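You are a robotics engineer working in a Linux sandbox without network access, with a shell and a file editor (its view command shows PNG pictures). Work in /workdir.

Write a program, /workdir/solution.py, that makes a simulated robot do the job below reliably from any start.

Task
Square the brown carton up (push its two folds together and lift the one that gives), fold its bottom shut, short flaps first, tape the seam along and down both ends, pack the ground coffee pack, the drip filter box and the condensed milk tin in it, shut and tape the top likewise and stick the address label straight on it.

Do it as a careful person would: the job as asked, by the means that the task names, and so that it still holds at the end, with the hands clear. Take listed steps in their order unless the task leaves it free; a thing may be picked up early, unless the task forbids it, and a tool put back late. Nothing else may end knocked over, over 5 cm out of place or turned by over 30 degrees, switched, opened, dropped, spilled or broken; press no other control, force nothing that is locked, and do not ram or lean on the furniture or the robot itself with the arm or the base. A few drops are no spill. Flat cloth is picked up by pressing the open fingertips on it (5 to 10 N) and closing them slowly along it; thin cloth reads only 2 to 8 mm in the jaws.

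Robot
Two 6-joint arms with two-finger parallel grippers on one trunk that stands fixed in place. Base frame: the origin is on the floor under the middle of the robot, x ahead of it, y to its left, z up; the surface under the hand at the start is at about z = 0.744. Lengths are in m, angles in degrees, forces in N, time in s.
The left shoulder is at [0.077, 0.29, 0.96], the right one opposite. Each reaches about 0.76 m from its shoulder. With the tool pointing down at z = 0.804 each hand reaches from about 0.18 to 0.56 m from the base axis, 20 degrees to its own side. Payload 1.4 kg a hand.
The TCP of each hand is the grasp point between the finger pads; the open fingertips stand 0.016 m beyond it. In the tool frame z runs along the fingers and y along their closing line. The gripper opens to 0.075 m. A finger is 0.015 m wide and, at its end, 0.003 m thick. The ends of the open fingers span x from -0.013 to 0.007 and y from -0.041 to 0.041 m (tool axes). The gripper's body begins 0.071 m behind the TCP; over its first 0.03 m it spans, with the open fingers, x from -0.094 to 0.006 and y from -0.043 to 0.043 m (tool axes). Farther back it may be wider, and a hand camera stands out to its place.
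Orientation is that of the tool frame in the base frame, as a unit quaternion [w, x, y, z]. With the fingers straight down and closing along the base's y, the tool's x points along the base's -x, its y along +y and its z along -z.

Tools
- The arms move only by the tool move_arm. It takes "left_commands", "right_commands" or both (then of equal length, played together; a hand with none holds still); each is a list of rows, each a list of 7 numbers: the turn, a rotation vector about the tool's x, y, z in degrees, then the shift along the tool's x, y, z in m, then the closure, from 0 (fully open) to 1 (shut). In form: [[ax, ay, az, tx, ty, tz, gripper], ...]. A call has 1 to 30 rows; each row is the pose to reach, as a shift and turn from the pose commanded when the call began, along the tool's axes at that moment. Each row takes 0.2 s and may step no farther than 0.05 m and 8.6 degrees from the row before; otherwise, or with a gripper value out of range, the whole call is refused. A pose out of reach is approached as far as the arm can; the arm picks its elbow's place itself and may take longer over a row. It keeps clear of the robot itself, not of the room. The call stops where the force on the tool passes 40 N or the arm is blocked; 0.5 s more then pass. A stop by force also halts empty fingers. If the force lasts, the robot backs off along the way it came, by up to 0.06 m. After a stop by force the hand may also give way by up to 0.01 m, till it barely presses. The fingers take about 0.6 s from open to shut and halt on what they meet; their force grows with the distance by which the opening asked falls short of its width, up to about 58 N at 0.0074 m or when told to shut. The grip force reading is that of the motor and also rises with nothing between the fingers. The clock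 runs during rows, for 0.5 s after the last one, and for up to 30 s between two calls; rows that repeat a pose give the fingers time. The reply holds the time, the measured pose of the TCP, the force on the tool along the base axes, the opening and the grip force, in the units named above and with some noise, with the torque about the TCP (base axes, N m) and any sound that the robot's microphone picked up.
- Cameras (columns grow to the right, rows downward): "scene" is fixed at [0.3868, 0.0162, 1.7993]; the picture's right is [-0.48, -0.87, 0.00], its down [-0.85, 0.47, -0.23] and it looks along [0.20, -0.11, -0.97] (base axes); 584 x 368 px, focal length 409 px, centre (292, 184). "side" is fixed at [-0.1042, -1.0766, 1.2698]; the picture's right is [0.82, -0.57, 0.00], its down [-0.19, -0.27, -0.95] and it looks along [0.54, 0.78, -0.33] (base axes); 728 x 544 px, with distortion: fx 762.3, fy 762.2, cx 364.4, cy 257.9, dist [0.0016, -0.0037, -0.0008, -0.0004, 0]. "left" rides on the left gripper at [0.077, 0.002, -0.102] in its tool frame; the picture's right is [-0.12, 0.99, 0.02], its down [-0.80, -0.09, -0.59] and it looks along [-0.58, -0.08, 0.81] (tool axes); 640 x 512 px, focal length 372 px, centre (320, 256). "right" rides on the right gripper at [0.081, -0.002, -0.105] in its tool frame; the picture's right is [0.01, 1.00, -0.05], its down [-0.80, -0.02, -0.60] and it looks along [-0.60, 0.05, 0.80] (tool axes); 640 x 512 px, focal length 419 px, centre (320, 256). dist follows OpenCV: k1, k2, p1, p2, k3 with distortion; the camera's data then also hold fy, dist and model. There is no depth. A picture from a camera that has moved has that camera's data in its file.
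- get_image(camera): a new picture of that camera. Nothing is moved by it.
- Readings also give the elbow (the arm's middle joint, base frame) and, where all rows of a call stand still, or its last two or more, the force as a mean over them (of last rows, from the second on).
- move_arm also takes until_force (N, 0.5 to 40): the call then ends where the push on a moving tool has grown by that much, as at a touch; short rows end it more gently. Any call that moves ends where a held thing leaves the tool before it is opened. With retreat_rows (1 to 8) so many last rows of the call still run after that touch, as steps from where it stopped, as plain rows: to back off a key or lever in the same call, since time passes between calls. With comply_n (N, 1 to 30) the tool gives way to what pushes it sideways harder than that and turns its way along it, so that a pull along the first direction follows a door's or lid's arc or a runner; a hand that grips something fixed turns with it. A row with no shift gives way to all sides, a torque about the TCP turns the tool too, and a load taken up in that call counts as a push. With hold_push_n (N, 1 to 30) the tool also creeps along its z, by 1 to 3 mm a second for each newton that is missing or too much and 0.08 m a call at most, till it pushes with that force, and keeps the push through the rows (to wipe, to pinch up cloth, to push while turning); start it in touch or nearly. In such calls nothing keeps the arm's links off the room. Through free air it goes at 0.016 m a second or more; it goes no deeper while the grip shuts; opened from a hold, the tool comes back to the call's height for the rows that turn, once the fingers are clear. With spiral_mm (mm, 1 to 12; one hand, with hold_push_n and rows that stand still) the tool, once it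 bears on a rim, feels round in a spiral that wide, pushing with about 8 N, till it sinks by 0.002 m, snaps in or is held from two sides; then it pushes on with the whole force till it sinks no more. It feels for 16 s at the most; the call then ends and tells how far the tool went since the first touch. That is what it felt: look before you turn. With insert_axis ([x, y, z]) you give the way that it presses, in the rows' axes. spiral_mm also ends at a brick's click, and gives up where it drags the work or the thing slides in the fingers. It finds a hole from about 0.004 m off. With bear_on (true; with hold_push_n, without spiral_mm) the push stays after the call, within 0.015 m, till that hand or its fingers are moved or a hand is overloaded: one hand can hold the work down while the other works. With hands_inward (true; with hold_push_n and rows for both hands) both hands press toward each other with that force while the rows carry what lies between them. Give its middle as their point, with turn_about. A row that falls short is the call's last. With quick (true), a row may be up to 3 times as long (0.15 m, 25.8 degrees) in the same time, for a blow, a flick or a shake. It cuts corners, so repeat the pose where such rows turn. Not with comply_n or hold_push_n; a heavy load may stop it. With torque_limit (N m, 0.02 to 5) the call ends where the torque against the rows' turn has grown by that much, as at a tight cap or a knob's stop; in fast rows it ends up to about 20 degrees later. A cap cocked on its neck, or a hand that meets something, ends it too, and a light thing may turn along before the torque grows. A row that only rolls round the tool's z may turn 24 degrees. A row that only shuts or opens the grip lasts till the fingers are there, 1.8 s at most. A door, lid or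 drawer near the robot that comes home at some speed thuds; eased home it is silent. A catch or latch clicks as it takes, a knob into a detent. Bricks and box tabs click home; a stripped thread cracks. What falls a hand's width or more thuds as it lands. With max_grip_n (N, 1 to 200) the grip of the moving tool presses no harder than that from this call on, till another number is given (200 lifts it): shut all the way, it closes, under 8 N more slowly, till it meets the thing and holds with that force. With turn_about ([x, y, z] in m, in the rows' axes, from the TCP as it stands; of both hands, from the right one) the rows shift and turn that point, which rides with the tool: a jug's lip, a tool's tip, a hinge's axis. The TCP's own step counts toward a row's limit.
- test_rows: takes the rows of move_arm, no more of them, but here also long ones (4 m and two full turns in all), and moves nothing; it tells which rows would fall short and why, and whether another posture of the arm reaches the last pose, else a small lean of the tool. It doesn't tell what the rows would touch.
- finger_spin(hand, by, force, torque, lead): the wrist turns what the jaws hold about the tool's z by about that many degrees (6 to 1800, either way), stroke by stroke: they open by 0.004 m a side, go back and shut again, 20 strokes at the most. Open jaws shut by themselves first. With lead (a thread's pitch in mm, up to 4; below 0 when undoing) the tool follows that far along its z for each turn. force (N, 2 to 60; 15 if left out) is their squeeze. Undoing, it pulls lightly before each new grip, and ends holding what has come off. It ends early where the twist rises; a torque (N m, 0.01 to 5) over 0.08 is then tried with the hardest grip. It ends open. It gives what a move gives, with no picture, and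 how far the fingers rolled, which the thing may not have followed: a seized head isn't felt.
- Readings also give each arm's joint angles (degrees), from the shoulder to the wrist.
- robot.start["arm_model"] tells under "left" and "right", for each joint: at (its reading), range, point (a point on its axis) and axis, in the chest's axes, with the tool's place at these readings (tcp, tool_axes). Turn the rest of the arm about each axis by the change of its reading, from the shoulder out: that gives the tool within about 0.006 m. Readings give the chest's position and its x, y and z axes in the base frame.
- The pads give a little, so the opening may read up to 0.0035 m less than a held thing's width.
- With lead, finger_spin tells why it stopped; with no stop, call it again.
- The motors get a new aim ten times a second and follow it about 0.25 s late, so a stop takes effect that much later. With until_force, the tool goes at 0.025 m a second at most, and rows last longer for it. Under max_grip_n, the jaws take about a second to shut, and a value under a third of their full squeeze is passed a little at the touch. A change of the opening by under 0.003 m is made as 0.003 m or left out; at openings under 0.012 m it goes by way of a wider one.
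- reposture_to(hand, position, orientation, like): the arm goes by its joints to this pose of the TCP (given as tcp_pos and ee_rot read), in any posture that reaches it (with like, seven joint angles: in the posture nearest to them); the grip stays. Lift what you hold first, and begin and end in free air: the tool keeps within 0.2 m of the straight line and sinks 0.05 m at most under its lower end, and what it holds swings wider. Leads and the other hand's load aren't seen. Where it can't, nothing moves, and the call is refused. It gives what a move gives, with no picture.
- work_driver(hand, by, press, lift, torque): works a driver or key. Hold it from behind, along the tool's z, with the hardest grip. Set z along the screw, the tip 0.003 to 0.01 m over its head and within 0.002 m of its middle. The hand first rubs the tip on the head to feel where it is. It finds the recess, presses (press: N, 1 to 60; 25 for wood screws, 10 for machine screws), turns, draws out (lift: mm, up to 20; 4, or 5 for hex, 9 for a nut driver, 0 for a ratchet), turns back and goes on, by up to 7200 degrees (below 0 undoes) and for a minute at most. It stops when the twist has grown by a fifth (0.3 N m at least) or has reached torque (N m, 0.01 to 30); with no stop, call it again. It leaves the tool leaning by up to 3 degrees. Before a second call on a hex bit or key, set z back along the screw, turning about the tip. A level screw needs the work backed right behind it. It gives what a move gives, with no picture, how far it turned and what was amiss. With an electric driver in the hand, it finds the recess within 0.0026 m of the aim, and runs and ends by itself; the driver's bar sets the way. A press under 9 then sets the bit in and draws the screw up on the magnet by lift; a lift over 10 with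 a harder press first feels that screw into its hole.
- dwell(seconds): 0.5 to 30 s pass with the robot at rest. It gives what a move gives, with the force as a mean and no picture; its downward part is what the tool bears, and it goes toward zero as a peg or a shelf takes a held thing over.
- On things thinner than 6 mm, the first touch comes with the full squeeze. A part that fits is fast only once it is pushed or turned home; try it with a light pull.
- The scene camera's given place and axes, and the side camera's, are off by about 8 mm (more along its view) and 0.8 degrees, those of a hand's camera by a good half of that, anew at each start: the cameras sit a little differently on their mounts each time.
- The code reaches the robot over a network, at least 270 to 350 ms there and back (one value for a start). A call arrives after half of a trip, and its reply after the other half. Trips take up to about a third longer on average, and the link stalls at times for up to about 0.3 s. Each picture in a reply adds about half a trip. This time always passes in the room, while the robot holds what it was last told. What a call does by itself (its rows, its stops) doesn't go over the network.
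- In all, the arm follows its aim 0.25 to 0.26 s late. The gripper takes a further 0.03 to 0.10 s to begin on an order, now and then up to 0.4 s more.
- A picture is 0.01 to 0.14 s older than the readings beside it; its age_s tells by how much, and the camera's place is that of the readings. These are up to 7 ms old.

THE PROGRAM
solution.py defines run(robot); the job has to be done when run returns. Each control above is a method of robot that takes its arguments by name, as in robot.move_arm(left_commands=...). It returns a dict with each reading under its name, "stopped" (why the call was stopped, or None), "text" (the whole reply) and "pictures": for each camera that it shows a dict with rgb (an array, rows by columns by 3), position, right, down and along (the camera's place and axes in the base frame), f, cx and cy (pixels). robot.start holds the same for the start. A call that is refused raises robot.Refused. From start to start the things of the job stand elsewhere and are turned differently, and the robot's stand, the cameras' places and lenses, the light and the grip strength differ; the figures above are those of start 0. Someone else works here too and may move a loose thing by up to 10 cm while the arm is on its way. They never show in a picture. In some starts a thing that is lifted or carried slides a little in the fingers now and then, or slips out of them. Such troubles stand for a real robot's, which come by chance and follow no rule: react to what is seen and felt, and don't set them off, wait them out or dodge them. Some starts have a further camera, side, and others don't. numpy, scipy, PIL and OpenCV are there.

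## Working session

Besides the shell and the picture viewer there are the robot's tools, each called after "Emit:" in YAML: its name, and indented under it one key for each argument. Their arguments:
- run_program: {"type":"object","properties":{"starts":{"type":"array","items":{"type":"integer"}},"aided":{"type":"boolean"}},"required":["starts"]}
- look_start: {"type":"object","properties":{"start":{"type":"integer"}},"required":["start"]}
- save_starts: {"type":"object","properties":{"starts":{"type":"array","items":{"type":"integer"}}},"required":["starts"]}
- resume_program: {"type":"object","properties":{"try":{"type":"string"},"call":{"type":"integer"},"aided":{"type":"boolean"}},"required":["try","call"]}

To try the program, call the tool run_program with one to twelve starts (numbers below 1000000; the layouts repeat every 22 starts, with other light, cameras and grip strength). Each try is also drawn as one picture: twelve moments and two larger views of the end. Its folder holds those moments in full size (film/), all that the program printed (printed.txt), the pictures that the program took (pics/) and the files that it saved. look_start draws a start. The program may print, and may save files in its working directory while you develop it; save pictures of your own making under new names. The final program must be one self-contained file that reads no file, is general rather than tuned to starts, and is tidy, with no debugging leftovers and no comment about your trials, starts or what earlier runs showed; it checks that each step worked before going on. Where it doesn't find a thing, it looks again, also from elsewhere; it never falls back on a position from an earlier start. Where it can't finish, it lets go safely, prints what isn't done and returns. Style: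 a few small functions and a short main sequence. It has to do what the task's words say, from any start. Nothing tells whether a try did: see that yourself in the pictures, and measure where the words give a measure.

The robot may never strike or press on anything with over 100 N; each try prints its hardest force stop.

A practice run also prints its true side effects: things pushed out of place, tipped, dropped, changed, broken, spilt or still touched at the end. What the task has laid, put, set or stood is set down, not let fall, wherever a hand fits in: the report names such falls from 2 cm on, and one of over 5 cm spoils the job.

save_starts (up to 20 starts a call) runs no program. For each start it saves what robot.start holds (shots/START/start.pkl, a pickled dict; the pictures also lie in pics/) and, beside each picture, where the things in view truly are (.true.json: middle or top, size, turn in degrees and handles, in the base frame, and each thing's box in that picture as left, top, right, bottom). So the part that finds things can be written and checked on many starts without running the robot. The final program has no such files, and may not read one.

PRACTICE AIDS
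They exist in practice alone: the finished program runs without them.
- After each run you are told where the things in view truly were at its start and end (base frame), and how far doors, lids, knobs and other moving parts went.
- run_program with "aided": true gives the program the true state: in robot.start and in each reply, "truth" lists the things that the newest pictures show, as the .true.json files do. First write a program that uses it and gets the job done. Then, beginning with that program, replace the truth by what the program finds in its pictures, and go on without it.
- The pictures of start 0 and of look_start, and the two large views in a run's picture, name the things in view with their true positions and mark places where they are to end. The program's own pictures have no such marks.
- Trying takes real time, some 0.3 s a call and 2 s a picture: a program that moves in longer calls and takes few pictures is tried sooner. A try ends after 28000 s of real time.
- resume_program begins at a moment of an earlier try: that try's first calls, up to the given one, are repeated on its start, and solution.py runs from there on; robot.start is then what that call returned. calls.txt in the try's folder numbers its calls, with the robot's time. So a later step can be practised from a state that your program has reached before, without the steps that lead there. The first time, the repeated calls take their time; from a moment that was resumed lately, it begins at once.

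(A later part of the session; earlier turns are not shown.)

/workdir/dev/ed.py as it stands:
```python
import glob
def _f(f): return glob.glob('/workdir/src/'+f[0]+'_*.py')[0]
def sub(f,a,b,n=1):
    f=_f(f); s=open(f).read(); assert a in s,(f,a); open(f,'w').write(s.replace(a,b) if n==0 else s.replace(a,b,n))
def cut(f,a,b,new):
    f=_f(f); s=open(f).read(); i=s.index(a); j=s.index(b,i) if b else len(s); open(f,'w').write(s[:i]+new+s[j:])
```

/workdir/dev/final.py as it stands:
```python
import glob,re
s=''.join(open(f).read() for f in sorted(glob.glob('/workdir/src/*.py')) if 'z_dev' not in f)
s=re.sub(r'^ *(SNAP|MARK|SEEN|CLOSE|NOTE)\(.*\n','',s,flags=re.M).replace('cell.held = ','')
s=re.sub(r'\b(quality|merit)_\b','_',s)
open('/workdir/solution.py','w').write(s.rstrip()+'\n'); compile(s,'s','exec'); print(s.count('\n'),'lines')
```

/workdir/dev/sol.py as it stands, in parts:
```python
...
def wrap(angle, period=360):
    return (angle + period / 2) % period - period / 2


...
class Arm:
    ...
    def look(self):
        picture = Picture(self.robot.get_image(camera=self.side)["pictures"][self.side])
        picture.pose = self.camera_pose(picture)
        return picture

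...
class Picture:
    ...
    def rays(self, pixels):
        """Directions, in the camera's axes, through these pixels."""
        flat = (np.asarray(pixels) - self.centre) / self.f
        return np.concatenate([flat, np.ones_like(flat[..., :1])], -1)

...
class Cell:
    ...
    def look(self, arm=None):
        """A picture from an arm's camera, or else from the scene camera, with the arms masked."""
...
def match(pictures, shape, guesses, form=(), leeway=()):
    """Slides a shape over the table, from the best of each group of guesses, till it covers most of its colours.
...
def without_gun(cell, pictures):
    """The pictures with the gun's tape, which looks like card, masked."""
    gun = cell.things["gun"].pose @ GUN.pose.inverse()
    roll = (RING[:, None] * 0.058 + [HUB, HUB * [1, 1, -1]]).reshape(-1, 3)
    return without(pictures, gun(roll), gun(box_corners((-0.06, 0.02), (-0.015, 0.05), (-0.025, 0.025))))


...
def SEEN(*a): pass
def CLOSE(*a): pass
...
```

```bash
cd /workdir && sed -n 1,520p solution.py
```

```text
"""Erects a flat carton, tapes its bottom, packs it, tapes its top and labels it."""
from collections import namedtuple
from contextlib import contextmanager, suppress
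from functools import partial
from itertools import cycle

import cv2
import numpy as np
from scipy import ndimage
from scipy.optimize import least_squares, minimize
from scipy.spatial.transform import Rotation

# ---------------------------------------------------------------- geometry

X, Y, Z = np.eye(3)
DOWN = np.diag([-1.0, 1.0, -1.0])


class Failed(Exception):
    """A step could not be done."""


class Stopped(Failed):
    """A move or a grip did not go as planned; the step may be tried again."""


def expect(condition, trouble):
    if not condition:
        raise Stopped(trouble)


def unit(v):
    return np.asarray(v, float) / np.linalg.norm(v)


def turn(vector):
    """Rotation matrix of a rotation vector in degrees."""
    return cv2.Rodrigues(np.radians(np.asarray(vector, float)))[0]


def turn_of(matrix):
    """Rotation vector, in degrees, of a rotation matrix."""
    return Rotation.from_matrix(matrix).as_rotvec(degrees=True)


def heading(v):
    return np.degrees(np.arctan2(v[1], v[0]))


def wrap(angle, period=360):
    return (angle + period / 2) % period - period / 2


def axes(z, x):
    """Orientation with the given z axis and its x axis as near to x as can be."""
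    z = unit(z)
    x = unit(x - z * (z @ x))
    return np.stack([x, np.cross(z, x), z], 1)


class Pose:
    """A rigid placement; `@` chains placements, a call maps points."""

    def __init__(self, p=(0, 0, 0), R=np.eye(3)):
        self.p, self.R = np.array(p, float), np.array(R, float)

    def __matmul__(self, other):
        return Pose(self(other.p), self.R @ other.R)

    def __call__(self, points):
        return np.asarray(points, float) @ self.R.T + self.p

    def __add__(self, shift):
        return Pose(self.p + shift, self.R)

    def __sub__(self, shift):
        return Pose(self.p - shift, self.R)

    def inverse(self):
        return Pose(-self.p @ self.R, self.R.T)

    def toward(self, other, share):
        return Pose(self.p + share * (other.p - self.p), self.R @ turn(share * turn_of(self.R.T @ other.R)))

    def distance(self, other):
        """Metres and degrees between two poses."""
        return np.linalg.norm(other.p - self.p), np.linalg.norm(turn_of(self.R.T @ other.R))

    def is_near(self, other, metres, degrees):
        return np.less(self.distance(other), (metres, degrees)).all()

    def nudged(self, x):
        """Shifted by x[:3] millimetres and turned by x[3:] degrees along its own axes."""
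        return self @ Pose(x[:3] / 1000, turn(x[3:6]))


def level(x, y, z, yaw):
    return Pose((x, y, z), turn(yaw * Z))


def placing(local, point, R):
    """The pose with orientation R that puts its own point `local` on `point`."""
    return Pose(point - R @ local, R)


def box_corners(x, y, z):
    return np.array([(a, b, c) for a in x for b in y for c in z], float)


def filled(corners, count):
    """Points along all lines between these corners."""
    return np.linspace(corners[:, None], corners, count).reshape(-1, 3)


# ---------------------------------------------------------------- arms

JOINT_LOW = np.array([-148, -88, 27, -88, 2, -118])
JOINT_HIGH = np.array([173, 118, 175, 88, 178, 118])
UPPER_ARM, FOREARM, WRIST = 0.264, np.array([0.245, 0, 0.06]), 0.074
HAND = np.array([0.044, 0, 0.1663])
STIFFNESS = np.array([160, 220, 190, 17, 15, 10])
FRICTION = np.array([0.08, 0.2, 0.2, 0.6, 0.8, 0.85])
OPENING, EMPTY, TIP = 0.075, 0.0008, 0.016
OPEN, SHUT = 0.0, 1.0


class Arm:
    """One arm. Poses are true ones: `error` maps them to and from what the motors read."""

    load = (0.0, np.zeros(3))  # weight of what is held, and its place in the tool's frame
    origin = None  # where it took what it holds
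    busy = False  # whether it holds the carton
    wanted = lead = np.zeros(6)  # the last joint angles asked for, and how far they were led against friction

    def __init__(self, robot, side):
        self.robot, self.side = robot, side
        self.sign = 1 if side == "right" else -1
        self.shoulder = np.array([0.06, -0.3 * self.sign, 0.96])
        self.error = np.zeros(17)  # joint offsets 6, sag 2, shift 3, camera mount 6
        self.note(robot.start)
        self.command = self.aim = self.reading
        self.home = self.joints(self.reading)
        self.grip = OPEN
        self.mount = self.reading.inverse() @ Picture(robot.start["pictures"][side]).pose

    def note(self, reply):
        w, *xyz = reply[self.side + "_ee_rot"]
        self.reading = Pose(reply[self.side + "_tcp_pos"], Rotation.from_quat([*xyz, w]).as_matrix())
        self.force = np.array(reply[self.side + "_wrist_force"])
        self.posture = reply.get(self.side + "_joint angles")
        self.gap = reply[self.side + "_finger_gap"]

    def chain(self, q):
        """Tool pose, joint places and joint axes at joint angles q."""
        s = self.sign
        R = turn(s * q[0] * Z)
        across, shoulder = R[:, 1], self.shoulder + 0.02 * R[:, 0]
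        R = R @ turn(q[1] * Y)
        elbow = shoulder + UPPER_ARM * R[:, 2]
        R = R @ turn((q[2] - 90) * Y)
        pitch = elbow + R @ FOREARM
        R = R @ turn(q[3] * Y)
        wrist, yaw_axis = pitch + WRIST * R[:, 0], -s * R[:, 2]
        R = R @ turn(s * (90 - q[4]) * Z) @ turn(s * q[5] * X) @ turn(90 * Y)
        return (Pose(wrist + R @ HAND, R), np.array([self.shoulder, shoulder, elbow, pitch, wrist, wrist]),
                np.array([s * Z, across, across, across, yaw_axis, s * R[:, 2]]))

    def joints(self, pose):
        """Joint angles for a tool pose; beyond reach they leave their ranges."""
        wrist = pose(-HAND) - self.shoulder
        swing = heading(wrist)
        M = turn(-swing * Z) @ pose.R @ turn(-90 * Y)
        pitch = np.arctan2(-M[2, 0], M[0, 0])
        out, up = np.hypot(*wrist[:2]) - 0.02 - WRIST * np.cos(pitch), wrist[2] + WRIST * np.sin(pitch)
        fore = np.linalg.norm(FOREARM)
        cosine = (out ** 2 + up ** 2 - UPPER_ARM ** 2 - fore ** 2) / (2 * UPPER_ARM * fore)
        bend = np.arccos(np.clip(cosine, -1, 1)) - max(cosine - 1, 0)
        lean = np.arctan2(out, up) - np.arctan2(fore * np.sin(bend), UPPER_ARM + fore * np.cos(bend))
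        elbow = bend + np.arctan2(FOREARM[2], FOREARM[0])
        return np.degrees([np.radians(self.sign * swing), lean, elbow, pitch + np.pi / 2 - lean - elbow,
                           np.pi / 2 - self.sign * np.arcsin(np.clip(M[1, 0], -1, 1)),
                           self.sign * np.arctan2(-M[1, 2], M[1, 1])])

    def true_pose(self, q):
        """Where the tool is when the motors read q."""
        pose, places, directions = self.chain(q)
        centres = np.array([(places[1] + places[2]) / 2, (places[2] + places[3]) / 2,
                            places[4] - 0.05 * self.sign * directions[4], places[4] + 0.066 * pose.R[:, 2]])
        borne = np.triu(np.ones((4, 4))) * [14.4, 9.6, 4.6, 8.8]
        levers = borne @ centres - borne.sum(1)[:, None] * places[1:5]
        torques = levers[:, 0] * directions[1:5, 1] - levers[:, 1] * directions[1:5, 0]
        bent = q + self.error[:6] + np.r_[0, self.error[6:8].repeat(2) * torques, 0]
        shift = self.error[8:11] / 1000
        jacobian = np.r_[np.cross(directions, pose.p - places).T, directions.T]
        effort = np.degrees(np.linalg.norm(np.linalg.solve(jacobian + 1e-9 * np.eye(6), np.r_[shift, 0, 0, 0])))
        return self.chain(bent)[0] + shift * (14 / max(effort, 14)) ** 2

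    def solve(self, pose):
        """Motor angles that bring the tool to a true pose; beyond reach, its place counts more than its turn."""
        def misfit(q):
            reached = self.true_pose(q)
            return np.r_[1000 * (reached(TIP * Z) - pose(TIP * Z)), turn_of(pose.R.T @ reached.R) / 2]

        wanted = self.joints(pose)
        q = wanted.clip(JOINT_LOW, JOINT_HIGH)
        for _ in range(4):
            q = np.clip(q + wanted - self.joints(self.true_pose(q)), JOINT_LOW, JOINT_HIGH)
        if np.abs(misfit(q)).max() > 0.7:
            q = least_squares(misfit, q, bounds=(JOINT_LOW, JOINT_HIGH), method="dogbox", max_nfev=8).x
        return q

    def margin(self, *poses):
        """Degrees left, over these poses, to the nearest joint limit."""
        q = np.array([self.joints(pose - self.error[8:11] / 1000) for pose in poses]) - self.error[:6]
        return min((q - JOINT_LOW).min(), (JOINT_HIGH - q).min())

    def eased(self, pose):
        """The pose, leant away from the shoulder as far as is needed to reach it."""
        hinge = np.cross(unit((pose.p - self.shoulder) * [1, 1, 0]), Z)
        return max((Pose(pose.p, turn(lean * hinge) @ pose.R) for lean in range(0, 50, 3)),
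                   key=lambda leant: min(self.margin(leant), 6))

    @property
    def pose(self):
        return self.true_pose(self.joints(self.reading))

    def swing(self, q, count=5):
        """Poses along a straight line in joint space from the present aim to q."""
        start = self.joints(self.command)
        return [self.true_pose(start + (q - start) * (k + 1) / count) for k in range(count)]

    def facing(self, point):
        """Joint angles, with the hand drawn back, at which its camera sees a point."""
        off = point - self.shoulder
        slope = np.degrees(np.arctan2(np.hypot(*off[:2]) - 0.05, 0.21 - off[2]))
        swing = np.clip(self.sign * heading(off), -70 if self.sign > 0 else 2, 45)
        return np.array([swing, -32, 106, np.clip(126 - slope, 55, 84), 90, 0])

    def camera_pose(self, picture):
        """True pose of the hand camera that took this picture."""
        q = self.joints(picture.told @ self.mount.inverse())
        return (self.true_pose(q) @ self.mount).nudged(self.error[11:])

    def look(self):
        picture = Picture(self.robot.get_image(camera=self.side)["pictures"][self.side])
        picture.pose = self.camera_pose(picture)
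        return picture

    def go(self, *steps, **options):
        move({self: steps}, **options)

    def fly(self, pose, *steps, **options):
        fly({self: (pose, *steps)}, **options)

    def jaws(self, closure, **options):
        """Shuts or opens the fingers and waits till they have come to rest."""
        self.go(closure, closure, **options)
        for _ in range(4):
            before = self.gap
            if abs(before - OPENING * (1 - closure)) < 0.004:
                break
            self.go(closure)
            if abs(self.gap - before) < 0.0015:
                break

    def bend(self, q, force, point):
        """Degrees that the soft joints have to be led by to press with a force at a point of the tool."""
        pose, places, directions = self.chain(q)
        return np.degrees(np.cross(directions, pose(point) - places) @ force / STIFFNESS)

    def pressing(self, pose, force, point=TIP * Z):
        """The aim that presses with this force when the tool is held at `pose`."""
        q = self.solve(pose)
        return self.true_pose(q + self.bend(q, force, point))

    def order(self, pose):
        """The pose to command next for a true one, the load and the joints' friction allowed for."""
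        q = self.solve(pose)
        self.wanted, self.lead = q, np.clip(self.lead + 2 * (q - self.wanted), -FRICTION, FRICTION)
        weight, point = self.load
        return self.chain(np.clip(q + self.lead + self.bend(q, weight * Z, point), JOINT_LOW, JOINT_HIGH))[0]

    def resync(self):
        """In free air: makes the robot's commanded pose agree with ours again after stops have shifted it."""
        off = self.joints(self.reading) - self.wanted
        if (np.abs(off) > 0.5 + 1.3 * FRICTION + 0.1 * self.load[0]).any():
            *xyz, w = Rotation.from_matrix(self.command.R).as_quat().tolist()
            with suppress(self.robot.Refused):
                self.note(self.robot.reposture_to(hand=self.side, position=self.command.p.tolist(),
                                                  orientation=[w, *xyz], like=self.posture))

    def settle(self, pose):
        """Goes to a pose in free air and returns the shift that makes up for the joints falling short of it."""
        shift = np.zeros(3)
        for _ in range(3):
            self.go(pose + shift, self.grip)
            short = pose.p - self.pose.p
            if not 0.002 < np.linalg.norm(short) < 0.02:
                break
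            shift += 0.7 * short
        return shift


def plan_rows(ways, speed, spin):
    """Splits the arms' steps (poses, or closures of the grip) into rows of equal number."""
    now = {arm: (arm.aim, arm.grip) for arm in ways}
    rows = []
    for index in range(max(map(len, ways.values()))):
        goal, count = dict(now), 1
        for arm, steps in ways.items():
            step = steps[index] if index < len(steps) else now[arm][0]
            if isinstance(step, Pose):
                goal[arm] = (step, now[arm][1])
                metres, degrees = now[arm][0].distance(step)
                count = max(count, int(np.ceil(max(metres / speed, degrees / spin) / 0.2 - 1e-6)))
            else:
                goal[arm] = (now[arm][0], step)
        rows += [{arm: (now[arm][0].toward(goal[arm][0], (k + 1) / count), goal[arm][1]) for arm in ways}
                 for k in range(count)]
        now = goal
    return rows


def move(ways, speed=0.18, spin=36, **options):
    """Moves arms through their steps together."""
    rows = plan_rows(ways, speed, spin)
    for first in range(0, len(rows), 30):
        batch, commands, ends = rows[first:first + 30], {}, {}
        for arm in ways:
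            commands[arm.side + "_commands"], ends[arm] = [], arm.command
            for row in batch:
                wanted = arm.order(row[arm][0])
                metres, degrees = ends[arm].distance(wanted)
                ends[arm] = ends[arm].toward(wanted, 1 / max(1, metres / 0.049, degrees / 8.4))
                step = arm.command.inverse() @ ends[arm]
                commands[arm.side + "_commands"].append(np.r_[turn_of(step.R), step.p, row[arm][1]].tolist())
        reply = arm.robot.move_arm(**commands, **options)
        short = "out of reach" in reply["text"]
        for arm in arm.pair:
            arm.note(reply)
            if arm in ways:
                arm.command, (arm.aim, arm.grip) = ends[arm], batch[-1][arm]
            if reply["stopped"] or short and arm in ways:
                arm.command, arm.aim = arm.reading, arm.pose
            if arm in ways and "left the tool" in reply["text"]:
                arm.origin, arm.load = None, Arm.load
        expect(not reply["stopped"] and not short, reply["stopped"] or "a pose was out of reach")


def fly(ways, **options):
    """Like move, but each arm goes to its first pose, in free air, by the shortest way of its joints."""
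    move({arm: [*arm.swing(arm.solve(steps[0]))[:-1], *steps] for arm, steps in ways.items()}, **options)
    for arm in ways:
        arm.resync()


# ---------------------------------------------------------------- pictures

class Picture:
    """A picture with its camera: `told` is the pose in its data, `pose` the corrected one."""

    def __init__(self, data):
        self.rgb = cv2.GaussianBlur(np.float32(data["rgb"]), (0, 0), 0.8) + 4
        R = Rotation.from_matrix(np.stack([data["right"], data["down"], data["along"]], 1)).as_matrix()
        self.told = self.pose = Pose(data["position"], R)
        self.f, self.centre = data["f"], np.array([data["cx"], data["cy"]]) - 0.5
        self.hidden = np.zeros(self.rgb.shape[:2], np.uint8)
        self.shades = np.log(self.rgb) @ np.float32([[1, -0.5, 0], [0, 1, 1], [-1, -0.5, 0]])  # warm, lime, light

    def project(self, points, pose=None):
        seen = (pose or self.pose).inverse()(points)
        return seen[..., :2] / np.maximum(seen[..., 2:], 0.02) * self.f + self.centre

    def rays(self, pixels):
        """Directions, in the camera's axes, through these pixels."""
        flat = (np.asarray(pixels) - self.centre) / self.f
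        return np.concatenate([flat, np.ones_like(flat[..., :1])], -1)

    def sample(self, image, points):
        """The image's values where it shows a grid of points; nan outside the picture."""
        pixels = np.float32(self.project(points))
        return cv2.remap(np.float32(image), pixels[..., 0], pixels[..., 1], cv2.INTER_LINEAR, borderValue=[np.nan] * 3)

    def cover(self, solids, grow=0):
        """Mask of what convex solids, each given by its corners, cover in the picture."""
        mask = np.zeros(self.rgb.shape[:2], np.uint8)
        for corners in solids:
            points = filled(corners, 9)
            points = points[self.pose.inverse()(points)[:, 2] > 0.02]
            if len(points):
                cv2.fillConvexPoly(mask, cv2.convexHull(np.int32(self.project(points).round())), 1)
        return cv2.dilate(mask, np.ones((2 * grow + 1,) * 2))

    def tints(self):
        """Warmth (red over blue) and greenness of each pixel, against the grey of the room."""
        warm, lime, _ = self.shades.transpose(2, 0, 1)
        grey = warm < np.percentile(warm, 10) + 0.25
        return warm - np.median(warm[grey]), lime - np.median(lime[grey])

    def cardness(self):
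        """High on brown card, low on grey; nan on strong colours and behind the arms."""
        warm, lime = self.tints()
        vivid = np.uint8((warm > 0.95) | (lime > 0.2) | (lime < -0.12))
        vivid = cv2.dilate(cv2.morphologyEx(vivid, cv2.MORPH_OPEN, np.ones((5, 5))), np.ones((7, 7)))
        return np.where(vivid | self.hidden, np.nan, self.rgb[..., 0] * (1 - np.exp(-warm)))


def without(pictures, *solids):
    """The pictures with these solids masked."""
    for picture in pictures:
        picture.hidden |= picture.cover(solids)
    return pictures


def find_edges(picture, image, points, along, outward, reach):
    """Pixels within `reach` of a model's edge points where the image falls most steeply outward."""
    at = picture.project(points)
    tangent = picture.project(points + 1e-3 * along) - at
    normal = np.c_[tangent[:, 1], -tangent[:, 0]] / np.linalg.norm(tangent, axis=1)[:, None]
    normal *= np.sign((normal * (picture.project(points + 1e-3 * outward) - at)).sum(1))[:, None]
    steps = np.arange(-reach, reach + 0.1, 0.5)
    lines = at[:, None] + normal[:, None] * steps[:, None]
    values = ndimage.map_coordinates(image, [lines[..., 1], lines[..., 0]], order=1, cval=np.nan)
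    fall = np.nan_to_num(values[:, :-2] - values[:, 2:])
    best = np.clip(fall.argmax(1), 1, fall.shape[1] - 2)
    before, peak, after = (fall[np.arange(len(at)), best + k] for k in (-1, 0, 1))
    found = (peak > 3) & (before > 0) & (after > 0) & (peak >= np.maximum(before, after))
    offset = steps[best + 1] + 0.25 * (before - after) / np.minimum(before - 2 * peak + after, -1e-6)
    return found, (at + normal * offset[:, None])[found], normal[found]


def hand_solids(pose, gap):
    """The fingers, body and camera of a hand as convex solids."""
    half = gap / 2
    finger = np.r_[box_corners((-0.013, 0.007), (half, half + 0.004), (TIP,)),
                   box_corners((-0.075, 0.007), (half, half + 0.034), (-0.071,))]
    return [pose(part) for part in (finger, finger * [1, -1, 1],
                                    box_corners((-0.094, 0.007), (-0.05, 0.05), (-0.071, -0.1)),
                                    box_corners((-0.08, -0.008), (-0.036, 0.036), (-0.1, -0.2)),
                                    box_corners((-0.02, 0.08), (-0.009, 0.009), (-0.11, -0.132)),
                                    box_corners((0.07, 0.105), (-0.016, 0.016), (-0.098, -0.135)))]


def arm_solids(arm):
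    _, places, directions = arm.chain(arm.joints(arm.pose))
    places[5] -= 0.075 * arm.sign * directions[4]  # the wrist's motor stands out
    cube = box_corners(*[(-0.04, 0.04)] * 3)
    return hand_solids(arm.pose, arm.gap) + [np.r_[a + cube, b + cube] for a, b in zip(places[1:], places[2:])]


def arm_beads(arm, pose):
    """Points along the middle of the forearm, the wrist and the hand's body."""
    _, places, directions = arm.chain(arm.joints(pose))
    return np.r_[np.linspace(places[2], places[3], 5), [places[4], places[4] - 0.075 * arm.sign * directions[4]],
                 pose(np.r_[box_corners((-0.078, -0.03), (-0.035, 0.035), (-0.085,)), [(0.09, 0, -0.117)]])]


def ground_grid(z, step=0.003):
    """Points of the level plane at height z over the whole workplace."""
    x, y = np.meshgrid(np.arange(0.0, 0.95, step), np.arange(-0.9, 0.55, step), indexing="ij")
    return np.stack([x, y, np.full_like(x, z)], -1)


# ---------------------------------------------------------------- calibration on the flat carton

FLAT_MIDDLE = np.array([0.0755, 0, 0.0127])


def flat_outline():
    """Points on the flat carton's upper edges, the ways along and out of them; the slots come last.

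    The frame lies on the table under the middle of the lower long wall, x toward the fold that lifts.
    """
    edges = [((-0.111, -0.045), (-0.111, 0.045), -X, 8), ((0.262, -0.048), (0.262, 0.048), X, 8)]
    for s in (1, -1):
        edges += [((-0.107, s * 0.1232), (0.037, s * 0.1232), s * Y, 14),
                  ((0.043, s * 0.1267), (0.258, s * 0.1267), s * Y, 20),
                  ((-0.1071, s * 0.05), (-0.1071, s * 0.123), -X, 8), ((0.2581, s * 0.053), (0.2581, s * 0.126), X, 8)]
    edges += [((x, s * 0.056), (x, s * 0.123), out, 6) for s in (1, -1) for x, out in ((0.0374, X), (0.0429, -X))]
    flat = np.concatenate([np.linspace(a, b, count + 2)[1:-1] for a, b, _, count in edges])
    outward = np.concatenate([[out] * count for _, _, out, count in edges])
    return np.c_[flat, np.interp(flat[:, 0], [-0.11, 0.04], [0.0075, 0.0127])], np.cross(outward, Z), outward


def match_flat(picture, carton, reaches, leeway):
    """Fits the camera's pose to the flat carton; returns the matched points, pixels and normals."""
    points, along, outward = flat_outline()
    image, start, x = picture.cardness(), picture.pose, np.zeros(6)
    for reach in reaches:
        use = slice(None if reach * np.linalg.norm(start.p - carton.p) / picture.f < 0.004 else -24)
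        found, pixels, normals = find_edges(picture, image, carton(points[use]), along[use] @ carton.R.T,
                                            outward[use] @ carton.R.T, reach)
        model = points[use][found]

        def misfit(x):
            return np.r_[((picture.project(carton(model), start.nudged(x)) - pixels) * normals).sum(1),
                         x / np.repeat(leeway, 3) * reach / 6]

        fit = least_squares(misfit, x, loss="cauchy", f_scale=reach / 5, max_nfev=20)
        x, picture.pose = fit.x, start.nudged(fit.x)
    good = np.abs(fit.fun[:-6]) < 1.2
    return model[good], pixels[good], normals[good]


def find_flat(picture, table):
    """Rough pose of the flat carton in the scene picture."""
    step = 0.003
    grid = ground_grid(table + FLAT_MIDDLE[2], step)
    warm, lime = picture.tints()
    card = np.where(picture.hidden, 0, np.where((np.abs(warm - 0.58) < 0.25) & (np.abs(lime - 0.03) < 0.11), 1, -1))
    card = np.nan_to_num(picture.sample(card, grid))
    u, v = np.mgrid[-85:86, -85:86] * step
    best = (-np.inf,)
    for yaw in range(-180, 0, 4):
        along, across = np.abs(np.stack([u, v], -1) @ turn(yaw * Z)[:2, :2]).transpose(2, 0, 1)
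        beyond = np.maximum(along - 0.183, across - 0.125)
        kernel = np.float32(beyond < 0) - ((beyond >= 0) & (beyond < 0.02))
        score = cv2.filter2D(card, -1, kernel / np.abs(kernel).sum(), borderType=cv2.BORDER_CONSTANT)
        best = max(best, (score.max(), yaw, *grid.reshape(-1, 3)[score.argmax(), :2]))
    expect(best[0] > 0.35, "the flat carton was not found")
```

```bash
cd /workdir && sed -n 182,250p src/g_seeing.py; grep -n "wrap(\|rays(" dev/harness.py dev/p2.py dev/dry2.py src/*.py
```

```text
def find_label(cell):
    """The label on its feeder; its y axis points away from the free end."""
    def finder(pictures):
        guesses = spots(pictures, "white", cell.table + 0.075, 0 * Z,
                        lambda grid: on_table(cell, grid) & (grid[..., 1] < 0.4), range(-170, 0, 20))
        pose, _, quality = match(pictures, label_shape, guesses)
        SEEN("address label", pose, (), quality)
        return quality > 0.45 and pose

    label = seek(cell, "label", cell.things["feeder"].pose.p if "feeder" in cell.things else (0.6, 0.1, cell.table), finder)
    cell.things["feeder"] = FEEDER.at(label)
    return label


def label_near(pictures, place, metres):
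    """The label's pose, if the pictures show it that near to a place."""
    seen, (rise,), quality = match(pictures, lambda rise: [("white", LABEL + rise * Z, 1)], [[place]], (0.0,), 0.008)
    CLOSE(place, seen, quality)
    return quality > 0.3 and seen.distance(place)[0] < metres and seen + rise * Z


def without_gun(cell, pictures):
    """The pictures with the gun's tape, which looks like card, masked."""
    gun = cell.things["gun"].pose @ GUN.pose.inverse()
    roll = (RING[:, None] * 0.058 + [HUB, HUB * [1, 1, -1]]).reshape(-1, 3)
    return without(pictures, gun(roll), gun(box_corners((-0.06, 0.02), (-0.015, 0.05), (-0.025, 0.025))))


def find_carton(cell, shape, *guesses, least=0.68):
    """Looks for the carton in one shape, where it was or else near the guesses; notes its pose if it is there."""
    guesses = [[Pose(guess.p + shift, turn(yaw * Z) @ guess.R) for yaw in (-20, 0, 20)
                for shift in box_corners((-0.07, 0, 0.07), (-0.07, 0, 0.07), (0,))] for guess in guesses or [cell.carton]]
    pose, skew, quality = match(without_gun(cell, cell.survey(cell.carton.p)), shape, guesses, (0.0,), 1.0)
    SEEN("carton", pose, skew, quality)
    if quality > least:
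        corners = shape()[0][1]
        cell.carton, cell.things["carton"] = pose, Thing(pose @ Pose((corners.min(0) + corners.max(0)) / 2), np.ptp(corners, axis=0))
    return quality > least


def locate_carton(cell, shape, *guesses):
    expect(find_carton(cell, shape, *guesses, least=0.45), "the carton does not look as it should")


def locate_turned(cell, depth, *guesses):
    """Finds the carton and returns the tilt of its mouth: its top is dark at 0 degrees, plain at 90 and taped at 180."""
    locate_carton(cell, carton_shape(depth), *guesses)
    box = cell.things["carton"]
    foot = level(*box.pose.p[:2], cell.table, heading(cell.carton.R[:, 0]))
    top = foot(np.mgrid[-0.08:0.09:0.02, -0.04:0.05:0.01, 0:1].T[0] + np.ptp(box.corners()[:, 2]) * Z)
    stripes = np.array([picture.sample(picture.shades, top).mean(1) for picture in cell.pictures])
    tilt = 0 if np.nanmean(stripes[..., 2]) < -0.27 else 180 if np.nanmax(np.ptp(stripes[..., 0], axis=1)) > 0.25 else 90
    if abs(cell.carton.R[2, 2] - turn(tilt * X)[2, 2]) > 0.5:
        height = 0.077 if tilt == 90 else (FLAP + depth) / 2
        locate_carton(cell, carton_shape(depth), foot @ placing((FLAP - depth) / 2 * Z, height * Z, turn(tilt * X)))
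    return tilt


def expect_unmoved(cell, shape):
    """Checks that the scene camera still shows the carton where it was found."""
    pose, _, quality = match(without_gun(cell, [cell.look()]), shape, [[cell.carton]])
    CLOSE(cell.carton, pose, quality)
    if pose.distance(cell.carton)[0] > 0.022:
        cell.doubt("carton", cell.carton)


dev/harness.py:94:        if t and 'carton' not in name: e=I((pose.p-t['centre']-p.gauge)[:2]*1000)+'/'+I([sol.wrap(sol.heading(pose.R[:,0])-t['yaw'],90)])+('' if p.n-p.seen[name]<3 else ' old')+(' true '+I(np.array(t['size'])*1000) if len(form) else '')
dev/harness.py:97:            e=I((pose([.075*np.sin(np.radians(90-p.T.get('brown carton left wall',{'now':88})['now'])),0,-.0505])-m)@pose.R*1000)+'/'+I([sol.wrap(sol.heading(pose.R[:,0])-p.T['brown carton']['yaw'],180)])+' '+p.carton()
src/a_geometry.py:50:def wrap(angle, period=360):
src/c_pictures.py:18:    def rays(self, pixels):
```

```bash
cd /workdir/dev && python3 - <<'E'
from ed import *
sub('a','''def wrap(angle, period=360):
    return (angle + period / 2) % period - period / 2


''','')
sub('c','''    def rays(self, pixels):
        """Directions, in the camera's axes, through these pixels."""
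        flat = (np.asarray(pixels) - self.centre) / self.f
        return np.concatenate([flat, np.ones_like(flat[..., :1])], -1)

''','')
sub('g','''pose, skew, quality = match(''','pose, skew_, quality = match(')
sub('g','SEEN("carton", pose, skew, quality)','SEEN("carton", pose, skew_, quality)')
sub('g','''    pose, _, quality = match(without_gun(cell, [cell.look()]), shape, [[cell.carton]])
    CLOSE(cell.carton, pose, quality)''','''    pose, _, quality_ = match(without_gun(cell, [cell.look()]), shape, [[cell.carton]])
    CLOSE(cell.carton, pose, quality_)''')
E
sed -i 's/(quality|merit)_/(quality|merit|skew)_/' final.py; sed -i 's/sol\.wrap(/_wrap(/g' harness.py; sed -n 1,12p harness.py; cat b.sh
```

```text
"""dev only: logging proxy, checkpoints"""
import pickle,glob,os,sys,time,numpy as np,cv2
np.set_printoptions(precision=3,suppress=True,linewidth=200)
def I(v): return ','.join(str(int(round(x))) for x in v)
LOG=[None]
def log(*a):
    with open('log.txt','a') as f: print(*a,file=f)
class Proxy:
    def __init__(s,robot):
        s.r=robot; s.start=robot.start; s.Refused=robot.Refused; s.n=0; s.T={}; s.cell=None; s.tag='p'; s.gauge=None; s.seen={}
        s.upd(robot.start); s.cams=['side']
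    def upd(s,r):
#!/bin/bash
# build dev/sol.py from src; with stdin text -> experiment solution.py
cd /workdir; cat src/*.py > dev/sol.py
if [ "$1" = x ]; then { echo "import sys; sys.path.insert(0,'/workdir/dev')"; echo "for m in ('sol','harness','exp','stub'): sys.modules.pop(m,None)"; echo "from sol import *"; echo "from harness import *"; cat; } > solution.py; fi
```

```bash
cd /workdir && sed -n 140,263p src/i_erect.py; cat src/j_fold.py
```

```text
    SNAP('q')
    if span(cell) > 0.345:
        raise_walls(cell, flat + ((right.pose(POINT) - flat.p) @ along - 0.258) * along, stop)
    else:
        move({left: [stop], right: [push + 0.03 * along + 0.01 * Z]}, speed=0.06)
    move({arm: [arm.eased(arm.aim + 0.12 * Z)] for arm in cell.arms if arm.aim.p[2] < 1})
    return False


def span(cell):
    return np.linalg.norm(cell.right.pose(POINT) - cell.left.pose(POINT))


def raise_walls(cell, flat, stop):
    """Lifts the fold and, if the carton opens, bends the walls so far that they spring back to square."""
    left, right = cell.arms

    def arc(*steps):
        move({left: [left.pressing(stop, force / 2 * flat.R[:, 0] - 10 * Z) for _, force in steps],
              right: [right.pressing(lever(flat, angle), force * unit(cell.carton(-0.11 * X) - lever(flat, angle)(POINT)))
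                      for angle, force in steps]}, speed=0.05)

    arc((12, 24), (25, 18), (40, 7))
    NOTE("span", span(cell))
    if span(cell) > 0.365:
        arc((20, 7), (0, 7), (0, -4))
        return
    arc((55, 2), (70, 0), (85, 0))
    right.go(right.pressing(lever(flat, 88), -6 * Z), speed=0.03)
    left.go(stop, stop + 0.03 * Z - 0.005 * flat.R[:, 0], left.eased(stop + 0.2 * Z - 0.07 * flat.R[:, 0]))
    cell.park(left)
    right.go(*[right.pressing(lever(flat, angle), -4 * Z) for angle in (95, 105, 115, 125, 135, *[143] * 8)], speed=0.05)
    SNAP('r')
    right.go(*[right.pressing(lever(flat, angle), -Z) for angle in (135, 125, 115, 105, 95, 90)],
             lever(flat, 90) + 0.04 * Z, speed=0.05)


def pinch(arm, pose, force):
    """Goes to a pose and shuts the fingers on a flap; if they miss it, they come out the way they went in."""
    start, closure = arm.aim, arm.grip
    arm.go(pose, speed=0.08)
    arm.jaws(SHUT, max_grip_n=force)
    if not EMPTY < arm.gap < 0.012:
        arm.jaws(closure)
        arm.go(start, speed=0.1)
        raise Stopped("the fingers missed the flap")


def plan_lying(cell, goal, depth):
    """A free place, under the lying carton's mouth, from which it can be stood up."""
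    outline = Thing(Pose((0, (depth - FLAP) / 2, 0.04)), (0.224, depth + FLAP, 0)).foot()
    return best_of(places((0.34, 0.48, 0.02), (-0.2, 0.03, 0.02), cell.table, (-112, -60, 8)),
                   lambda foot: min(clearance(foot(outline), cell.obstacles("carton")) / 0.02, 0.9 - foot.distance(cell.carton)[0]),
                   lambda foot: clasp_merit(cell, foot, (0.05, 0.075, 0.03, 0)),
                   lambda foot: raising(cell, foot @ Pose(LYING.p * Z, LYING.R), goal, depth)[1])[0]


def stand_up(cell, station, depth):
    """Stands the lying carton up at a station, mouth upward; tells whether it stands."""
    left, goal, shape = cell.left, cell.stations[station] + depth * Z, carton_shape(depth)
    if locate_turned(cell, depth, cell.carton, goal) == 0:
        return True
    (before, first, *way), merit = raising(cell, cell.carton, goal, depth)
    NOTE("raising", merit)
    if merit < -0.5 or trunk_room(left, before) < 0.015:
        shove(cell, plan_lying(cell, goal, depth), 0.05, 0.075, shape)
        return False
    cell.park(cell.right)
    left.fly(before + 0.06 * Z, OPEN, before)
    expect_unmoved(cell, shape)
    pinch(left, first, 40)
    left.go(*way, speed=0.1, spin=25)
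    left.go(way[-1] - 0.02 * Z, speed=0.04)
    left.jaws(0.3)
    left.go(left.eased(left.aim @ Pose(-0.08 * Z)))
    return False


def clasp(cell, foot, *steps):
    """Both hands' poses at the carton's end walls for steps of (y, z, distance off the wall, force)."""
    return {arm: [arm.pressing(placing(POINT, foot((arm.sign * (0.1158 + off), y, z)), axes((0.2, 0.6 * arm.sign, -1), -X)),
                               -force * arm.sign * foot.R[:, 0]) for y, z, off, force in steps] for arm in cell.arms}


def clasp_merit(cell, foot, *steps):
    """Above 0 where both hands can take these steps, and rise from the last clear of the wall and the leaflet."""
    return min(min(reach_merit(cell, arm, *poses) + 0.5, clearance(arm_beads(arm, risen), cell.fixtures) / 0.02 - 1.6)
               for arm, (*poses, risen) in clasp(cell, foot, *steps, (steps[-1][0], 0.19, 0.05, 0)).items())


def slide(cell, goal, y, z, shape):
    """Takes the carton between the fingertips and slides its foot to a goal."""
    foot = level(*cell.carton.p[:2], cell.table, heading(cell.carton.R[:, 0]))
    coming = clasp(cell, foot, (y, z + 0.09, 0.05, 0), (y, z, 0.03, 0))
    expect(all(arm.margin(beside) > -15 for arm, (_, beside) in coming.items()), "the carton is out of reach")
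    fly({arm: [arm.eased(above), SHUT, beside] for arm, (above, beside) in coming.items()})
    expect_unmoved(cell, shape)
    move(clasp(cell, foot, (y, z, 0, 0), (y, z, 0, SQUEEZE)), speed=0.05)
    ways = [clasp(cell, foot.toward(goal, share), (y, z, 0, SQUEEZE)) for share in np.linspace(0, 1, 6)]
    move({arm: [way[arm][0] for way in ways] for arm in cell.arms}, speed=0.06)
    cell.carton = goal @ foot.inverse() @ cell.carton


def shove(cell, goal, y, z, shape):
    """Slides the carton, clasped at its own y and a height z, to a goal and lets go of it."""
    slide(cell, goal, y, z, shape)
    move(clasp(cell, goal, (y, z, 0, SQUEEZE), (y, z, 0, 0), (y, z + 0.005, 0.03, 0), (y, z + 0.11, 0.05, 0)), speed=0.09)


def tip_over(cell):
    """Lays the carton, which stands on its open flaps, down with its mouth to the robot; tells whether it lies."""
    foot, shape = cell.stations["tip"], carton_shape(SHORT)
    inverted = level(*cell.carton.p[:2], cell.table + FLAP, heading(cell.carton.R[:, 0])) @ Pose(R=turn(180 * X))
    if locate_turned(cell, SHORT, inverted, foot @ Pose(0.024 * Y) @ LYING) < 180:
        return True
    slide(cell, foot, -0.045, 0.127, shape)
    SNAP('t')
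    swing = (-0.03, 0.17), (-0.025, 0.186), (-0.02, 0.172), (0.015, 0.152), (0.04, 0.132), (0.055, 0.114)
    move(clasp(cell, foot, *[(y, z, 0, SQUEEZE) for y, z in swing]), speed=0.04)
    SNAP('u')
    move(clasp(cell, foot, (0.055, 0.114, 0, 0), (0.055, 0.12, 0.03, 0), (0, 0.22, 0.05, 0)), speed=0.09)
    return False


# ---------------------------------------------------------------- folding the flaps
# The erected carton's frame lies in the middle of its upper opening: x to the right along the seam, y away.

HINGE = {"front": level(0, -0.075, 0, 0), "right": level(0.11, 0, -0.0035, 90),
         "back": level(0, 0.075, 0, 180), "left": level(-0.11, 0, -0.0035, -90)}
RIGHT_TILT = turn(24 * X) @ axes(-0.4 * X - Z, -Y)
LEFT_TILT = axes((1.1, -0.55, -1), -Z) @ turn(-20 * Z)
PRESS_TILT = axes(0.8 * X - Z, -X)
PRESS = placing(POINT, np.array([-0.04, 0, 0.004]), PRESS_TILT)


def flap(name, angle):
    return HINGE[name] @ Pose(R=turn(-angle * X))


def stroke(box, R, *places, y=0.0, point=POINT):
    """Tool poses that lead the fingertips through places (x, z) of the carton."""
    return [box @ placing(point, np.array([x, y, z]), R) for x, z in places]


def roll(arm, box, name, start, end, down=3):
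    """Tool poses that turn a long flap, held by its left end, between two angles and bear down lest the carton tilt."""
    way = 1 if name == "back" else -1
    hold = Pose((0.097 * way, 0, 0.057), axes((-way, 0, -0.33), -Z))
    return [arm.pressing(box @ flap(name, angle) @ hold, -down * (angle > start) * Z) for angle in np.linspace(start, end, 6)]


def crease(cell, arm, tilt, holder, *strokes):
    """Pushes a short flap in by strokes of (y, angles); near the held wall, the push hardly skews the carton."""
    box, hold = cell.carton, holder.aim

    def tip(angle, y, off=0.003, force=0):
        face = box @ flap(arm.side, angle)
        return arm.pressing(placing(POINT, face((arm.sign * y, -off, 0.06 - angle / 4400)), box.R @ tilt), force * face.R[:, 1])

    for y, angles in strokes * 2:
        move({arm: [tip(angles[0], y, 0.025), *[tip(angle, y, force=6) for angle in angles]],
              holder: [hold, *[holder.pressing(hold, 4 * np.cos(np.radians(angle)) * arm.sign * box.R[:, 0]) for angle in angles]]},
             speed=0.06)
        SNAP('A')
        cell.carton = box + (holder.pose(POINT) - hold(POINT)) * [1, 1, 0]
        x, _, z = cell.carton.inverse()(arm.pose(POINT))
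        if abs(x) < 0.085 and z < 0.015:
            return
        move({arm: [tip(angles[-1] / 2, y, 0.01), tip(10, y, 0.02)], holder: [hold]}, speed=0.09)
    raise Stopped(f"the {arm.side} short flap jams")


def fold_short_flaps(cell, box):
    """Slides the carton to `box`, creases both short flaps and leaves the right hand holding them down."""
    left, right = cell.arms
    steady = Pose((-0.07, -0.075, 0.055), axes(X - Z, -X))
    right.fly(*stroke(box, RIGHT_TILT, (0.145, 0.11), y=-0.04), SHUT)
    left.fly(cell.carton @ steady @ Pose(-0.08 * Z), OPEN)
    pinch(left, cell.carton @ steady, 200)
    left.go(box @ steady, speed=0.07, spin=15)
    cell.carton = box
    crease(cell, right, RIGHT_TILT, left, (-0.04, range(0, 37, 12)), (-0.005, range(10, 86, 15)))

    steady = cell.carton @ Pose((0.03, -0.075, 0.055), axes(-0.12 * X - Z, -X))
    right.go(*stroke(box, RIGHT_TILT, (0.09, 0.11)))
    left.jaws(0.5)
    left.go(left.aim @ Pose(-0.07 * Z), SHUT, *stroke(box, LEFT_TILT, (-0.15, 0.1), y=-0.05))
    right.go(0.3, right.eased(steady + 0.05 * Z))
    pinch(right, steady, 200)
    crease(cell, left, LEFT_TILT, right, (-0.057, range(0, 85, 12)))

    right.jaws(OPEN)
    right.go(right.eased(steady + 0.055 * Z))
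    above, *down = stroke(cell.carton, RIGHT_TILT, (-0.02, 0.11), (-0.047, 0.02), (-0.048, 0), y=-0.008, point=POINT + 0.04 * Y)
    right.go(above)
    right.go(*down, speed=0.08)
    SNAP('c')


def fold_back_flap(cell):
    """Rolls the back flap over the short ones, which the right hand leaves halfway."""
    (left, right), box = cell.arms, cell.carton
    first, *rest = roll(left, box, "back", 0, 42)
    left.go(*stroke(box, LEFT_TILT, (-0.15, 0.06), y=-0.05), 0.3, first @ Pose(-0.06 * Z))
    pinch(left, first, 200)
    left.go(*rest, speed=0.05)
    SNAP('d')
    right.go(right.aim @ Pose(-0.14 * Z), speed=0.1)
    cell.park(right)
    left.go(*roll(left, box, "back", 42, 82)[1:], speed=0.05)
    cell.slant["back"] = 36
    SNAP('e')
    left.go(*roll(left, box, "back", 82, 42), speed=0.08)
    left.jaws(0.5)
    left.go(left.aim @ Pose(-0.06 * Z))


def fold_front_flap(cell, goal, depth):
    """Slides the carton to `goal` by its front flap, rolls that in and leaves the left hand holding it shut."""
    left, right = cell.arms
    first, slid = (roll(left, box, "front", cell.slant["front"], 82)[0] for box in (cell.carton, goal))
    left.fly(first @ Pose(-0.06 * Z) + 0.05 * Z, 0.3, first @ Pose(-0.06 * Z))
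    pinch(left, first, 200)
    left.go(slid, speed=0.07, spin=15)
    cell.carton = goal
    with holding(left):
        locate_carton(cell, carton_shape(depth, **cell.slant))
    box = cell.carton
    left.go(*roll(left, box, "front", cell.slant["front"], 82), speed=0.05)
    cell.slant["front"] = 36
    SNAP('f')
    above, touching, pinned = map(right.eased, stroke(box, RIGHT_TILT, (0.05, 0.09), (0.05, 0.027), (0.05, 0.009), y=-0.028))
    right.fly(above, SHUT, touching)
    move({left: roll(left, box, "front", 80, 80)[:1], right: [pinned, right.pressing(pinned, -5 * Z)]}, speed=0.04)
    left.jaws(0.85)
    left.go(left.aim @ Pose(-0.048 * Z), left.aim @ Pose(-0.06 * Z) + 0.07 * Z, speed=0.06)
    SNAP('g')
    press_shut(cell, 0.013)
    right.go(pinned, above)
    SNAP('h')


def press_shut(cell, aside=0.0):
    """Brings both long flaps down with the open left hand, which may come from a little aside."""
    left = cell.left
    way = [cell.carton @ placing(POINT, np.array(point), PRESS_TILT) for point in (
        (-0.13, aside, 0.095), (-0.04, aside, 0.08), (-0.04, aside, 0.05), (-0.04, 0, 0.035))]
    left.fly(way[0], OPEN, way[1])
    left.go(*way[2:], cell.carton @ PRESS, 0.3, speed=0.05)
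    bear_down(cell)
    cell.slant = {"front": 65, "back": 65}


def bear_down(cell):
    cell.left.go(cell.left.pressing(cell.carton @ PRESS, -16 * Z), speed=0.05)


def shut(cell, end, depth):
    """Folds in the flaps that are not creased yet and leaves the left hand holding them all down."""
    if not cell.slant["back"]:
        locate_carton(cell, carton_shape(depth))
        fold_short_flaps(cell, cell.stations["fold " + end] + depth * Z)
        fold_back_flap(cell)
    shape, station = carton_shape(depth, **cell.slant), cell.stations["tape " + end]
    locate_carton(cell, shape)
    if cell.slant["front"] < 50:
        fold_front_flap(cell, station + depth * Z, depth)
        return
    if not cell.carton.is_near(station + depth * Z, 0.03, 7):
        shove(cell, station, 0, depth - 0.04, shape)
        locate_carton(cell, shape)
    press_shut(cell)
```

```bash
cd /workdir && sed -i 's/^LOG=\[None\]/LOG=[None]\ndef _wrap(a,p=360): return (a+p\/2)%p-p\/2/' dev/harness.py && dev/b.sh && python3 dev/final.py && python3 dev/lint.py && cp solution.py dev/final_090.py && cp -r src dev/src_090
```

```text
1987 lines
[]
max line 148
819     return cv2.morphologyEx(np.float32(like), cv2.MORPH_CLOSE, np.ones((3, 3))) * (1 - picture.hidden)
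```

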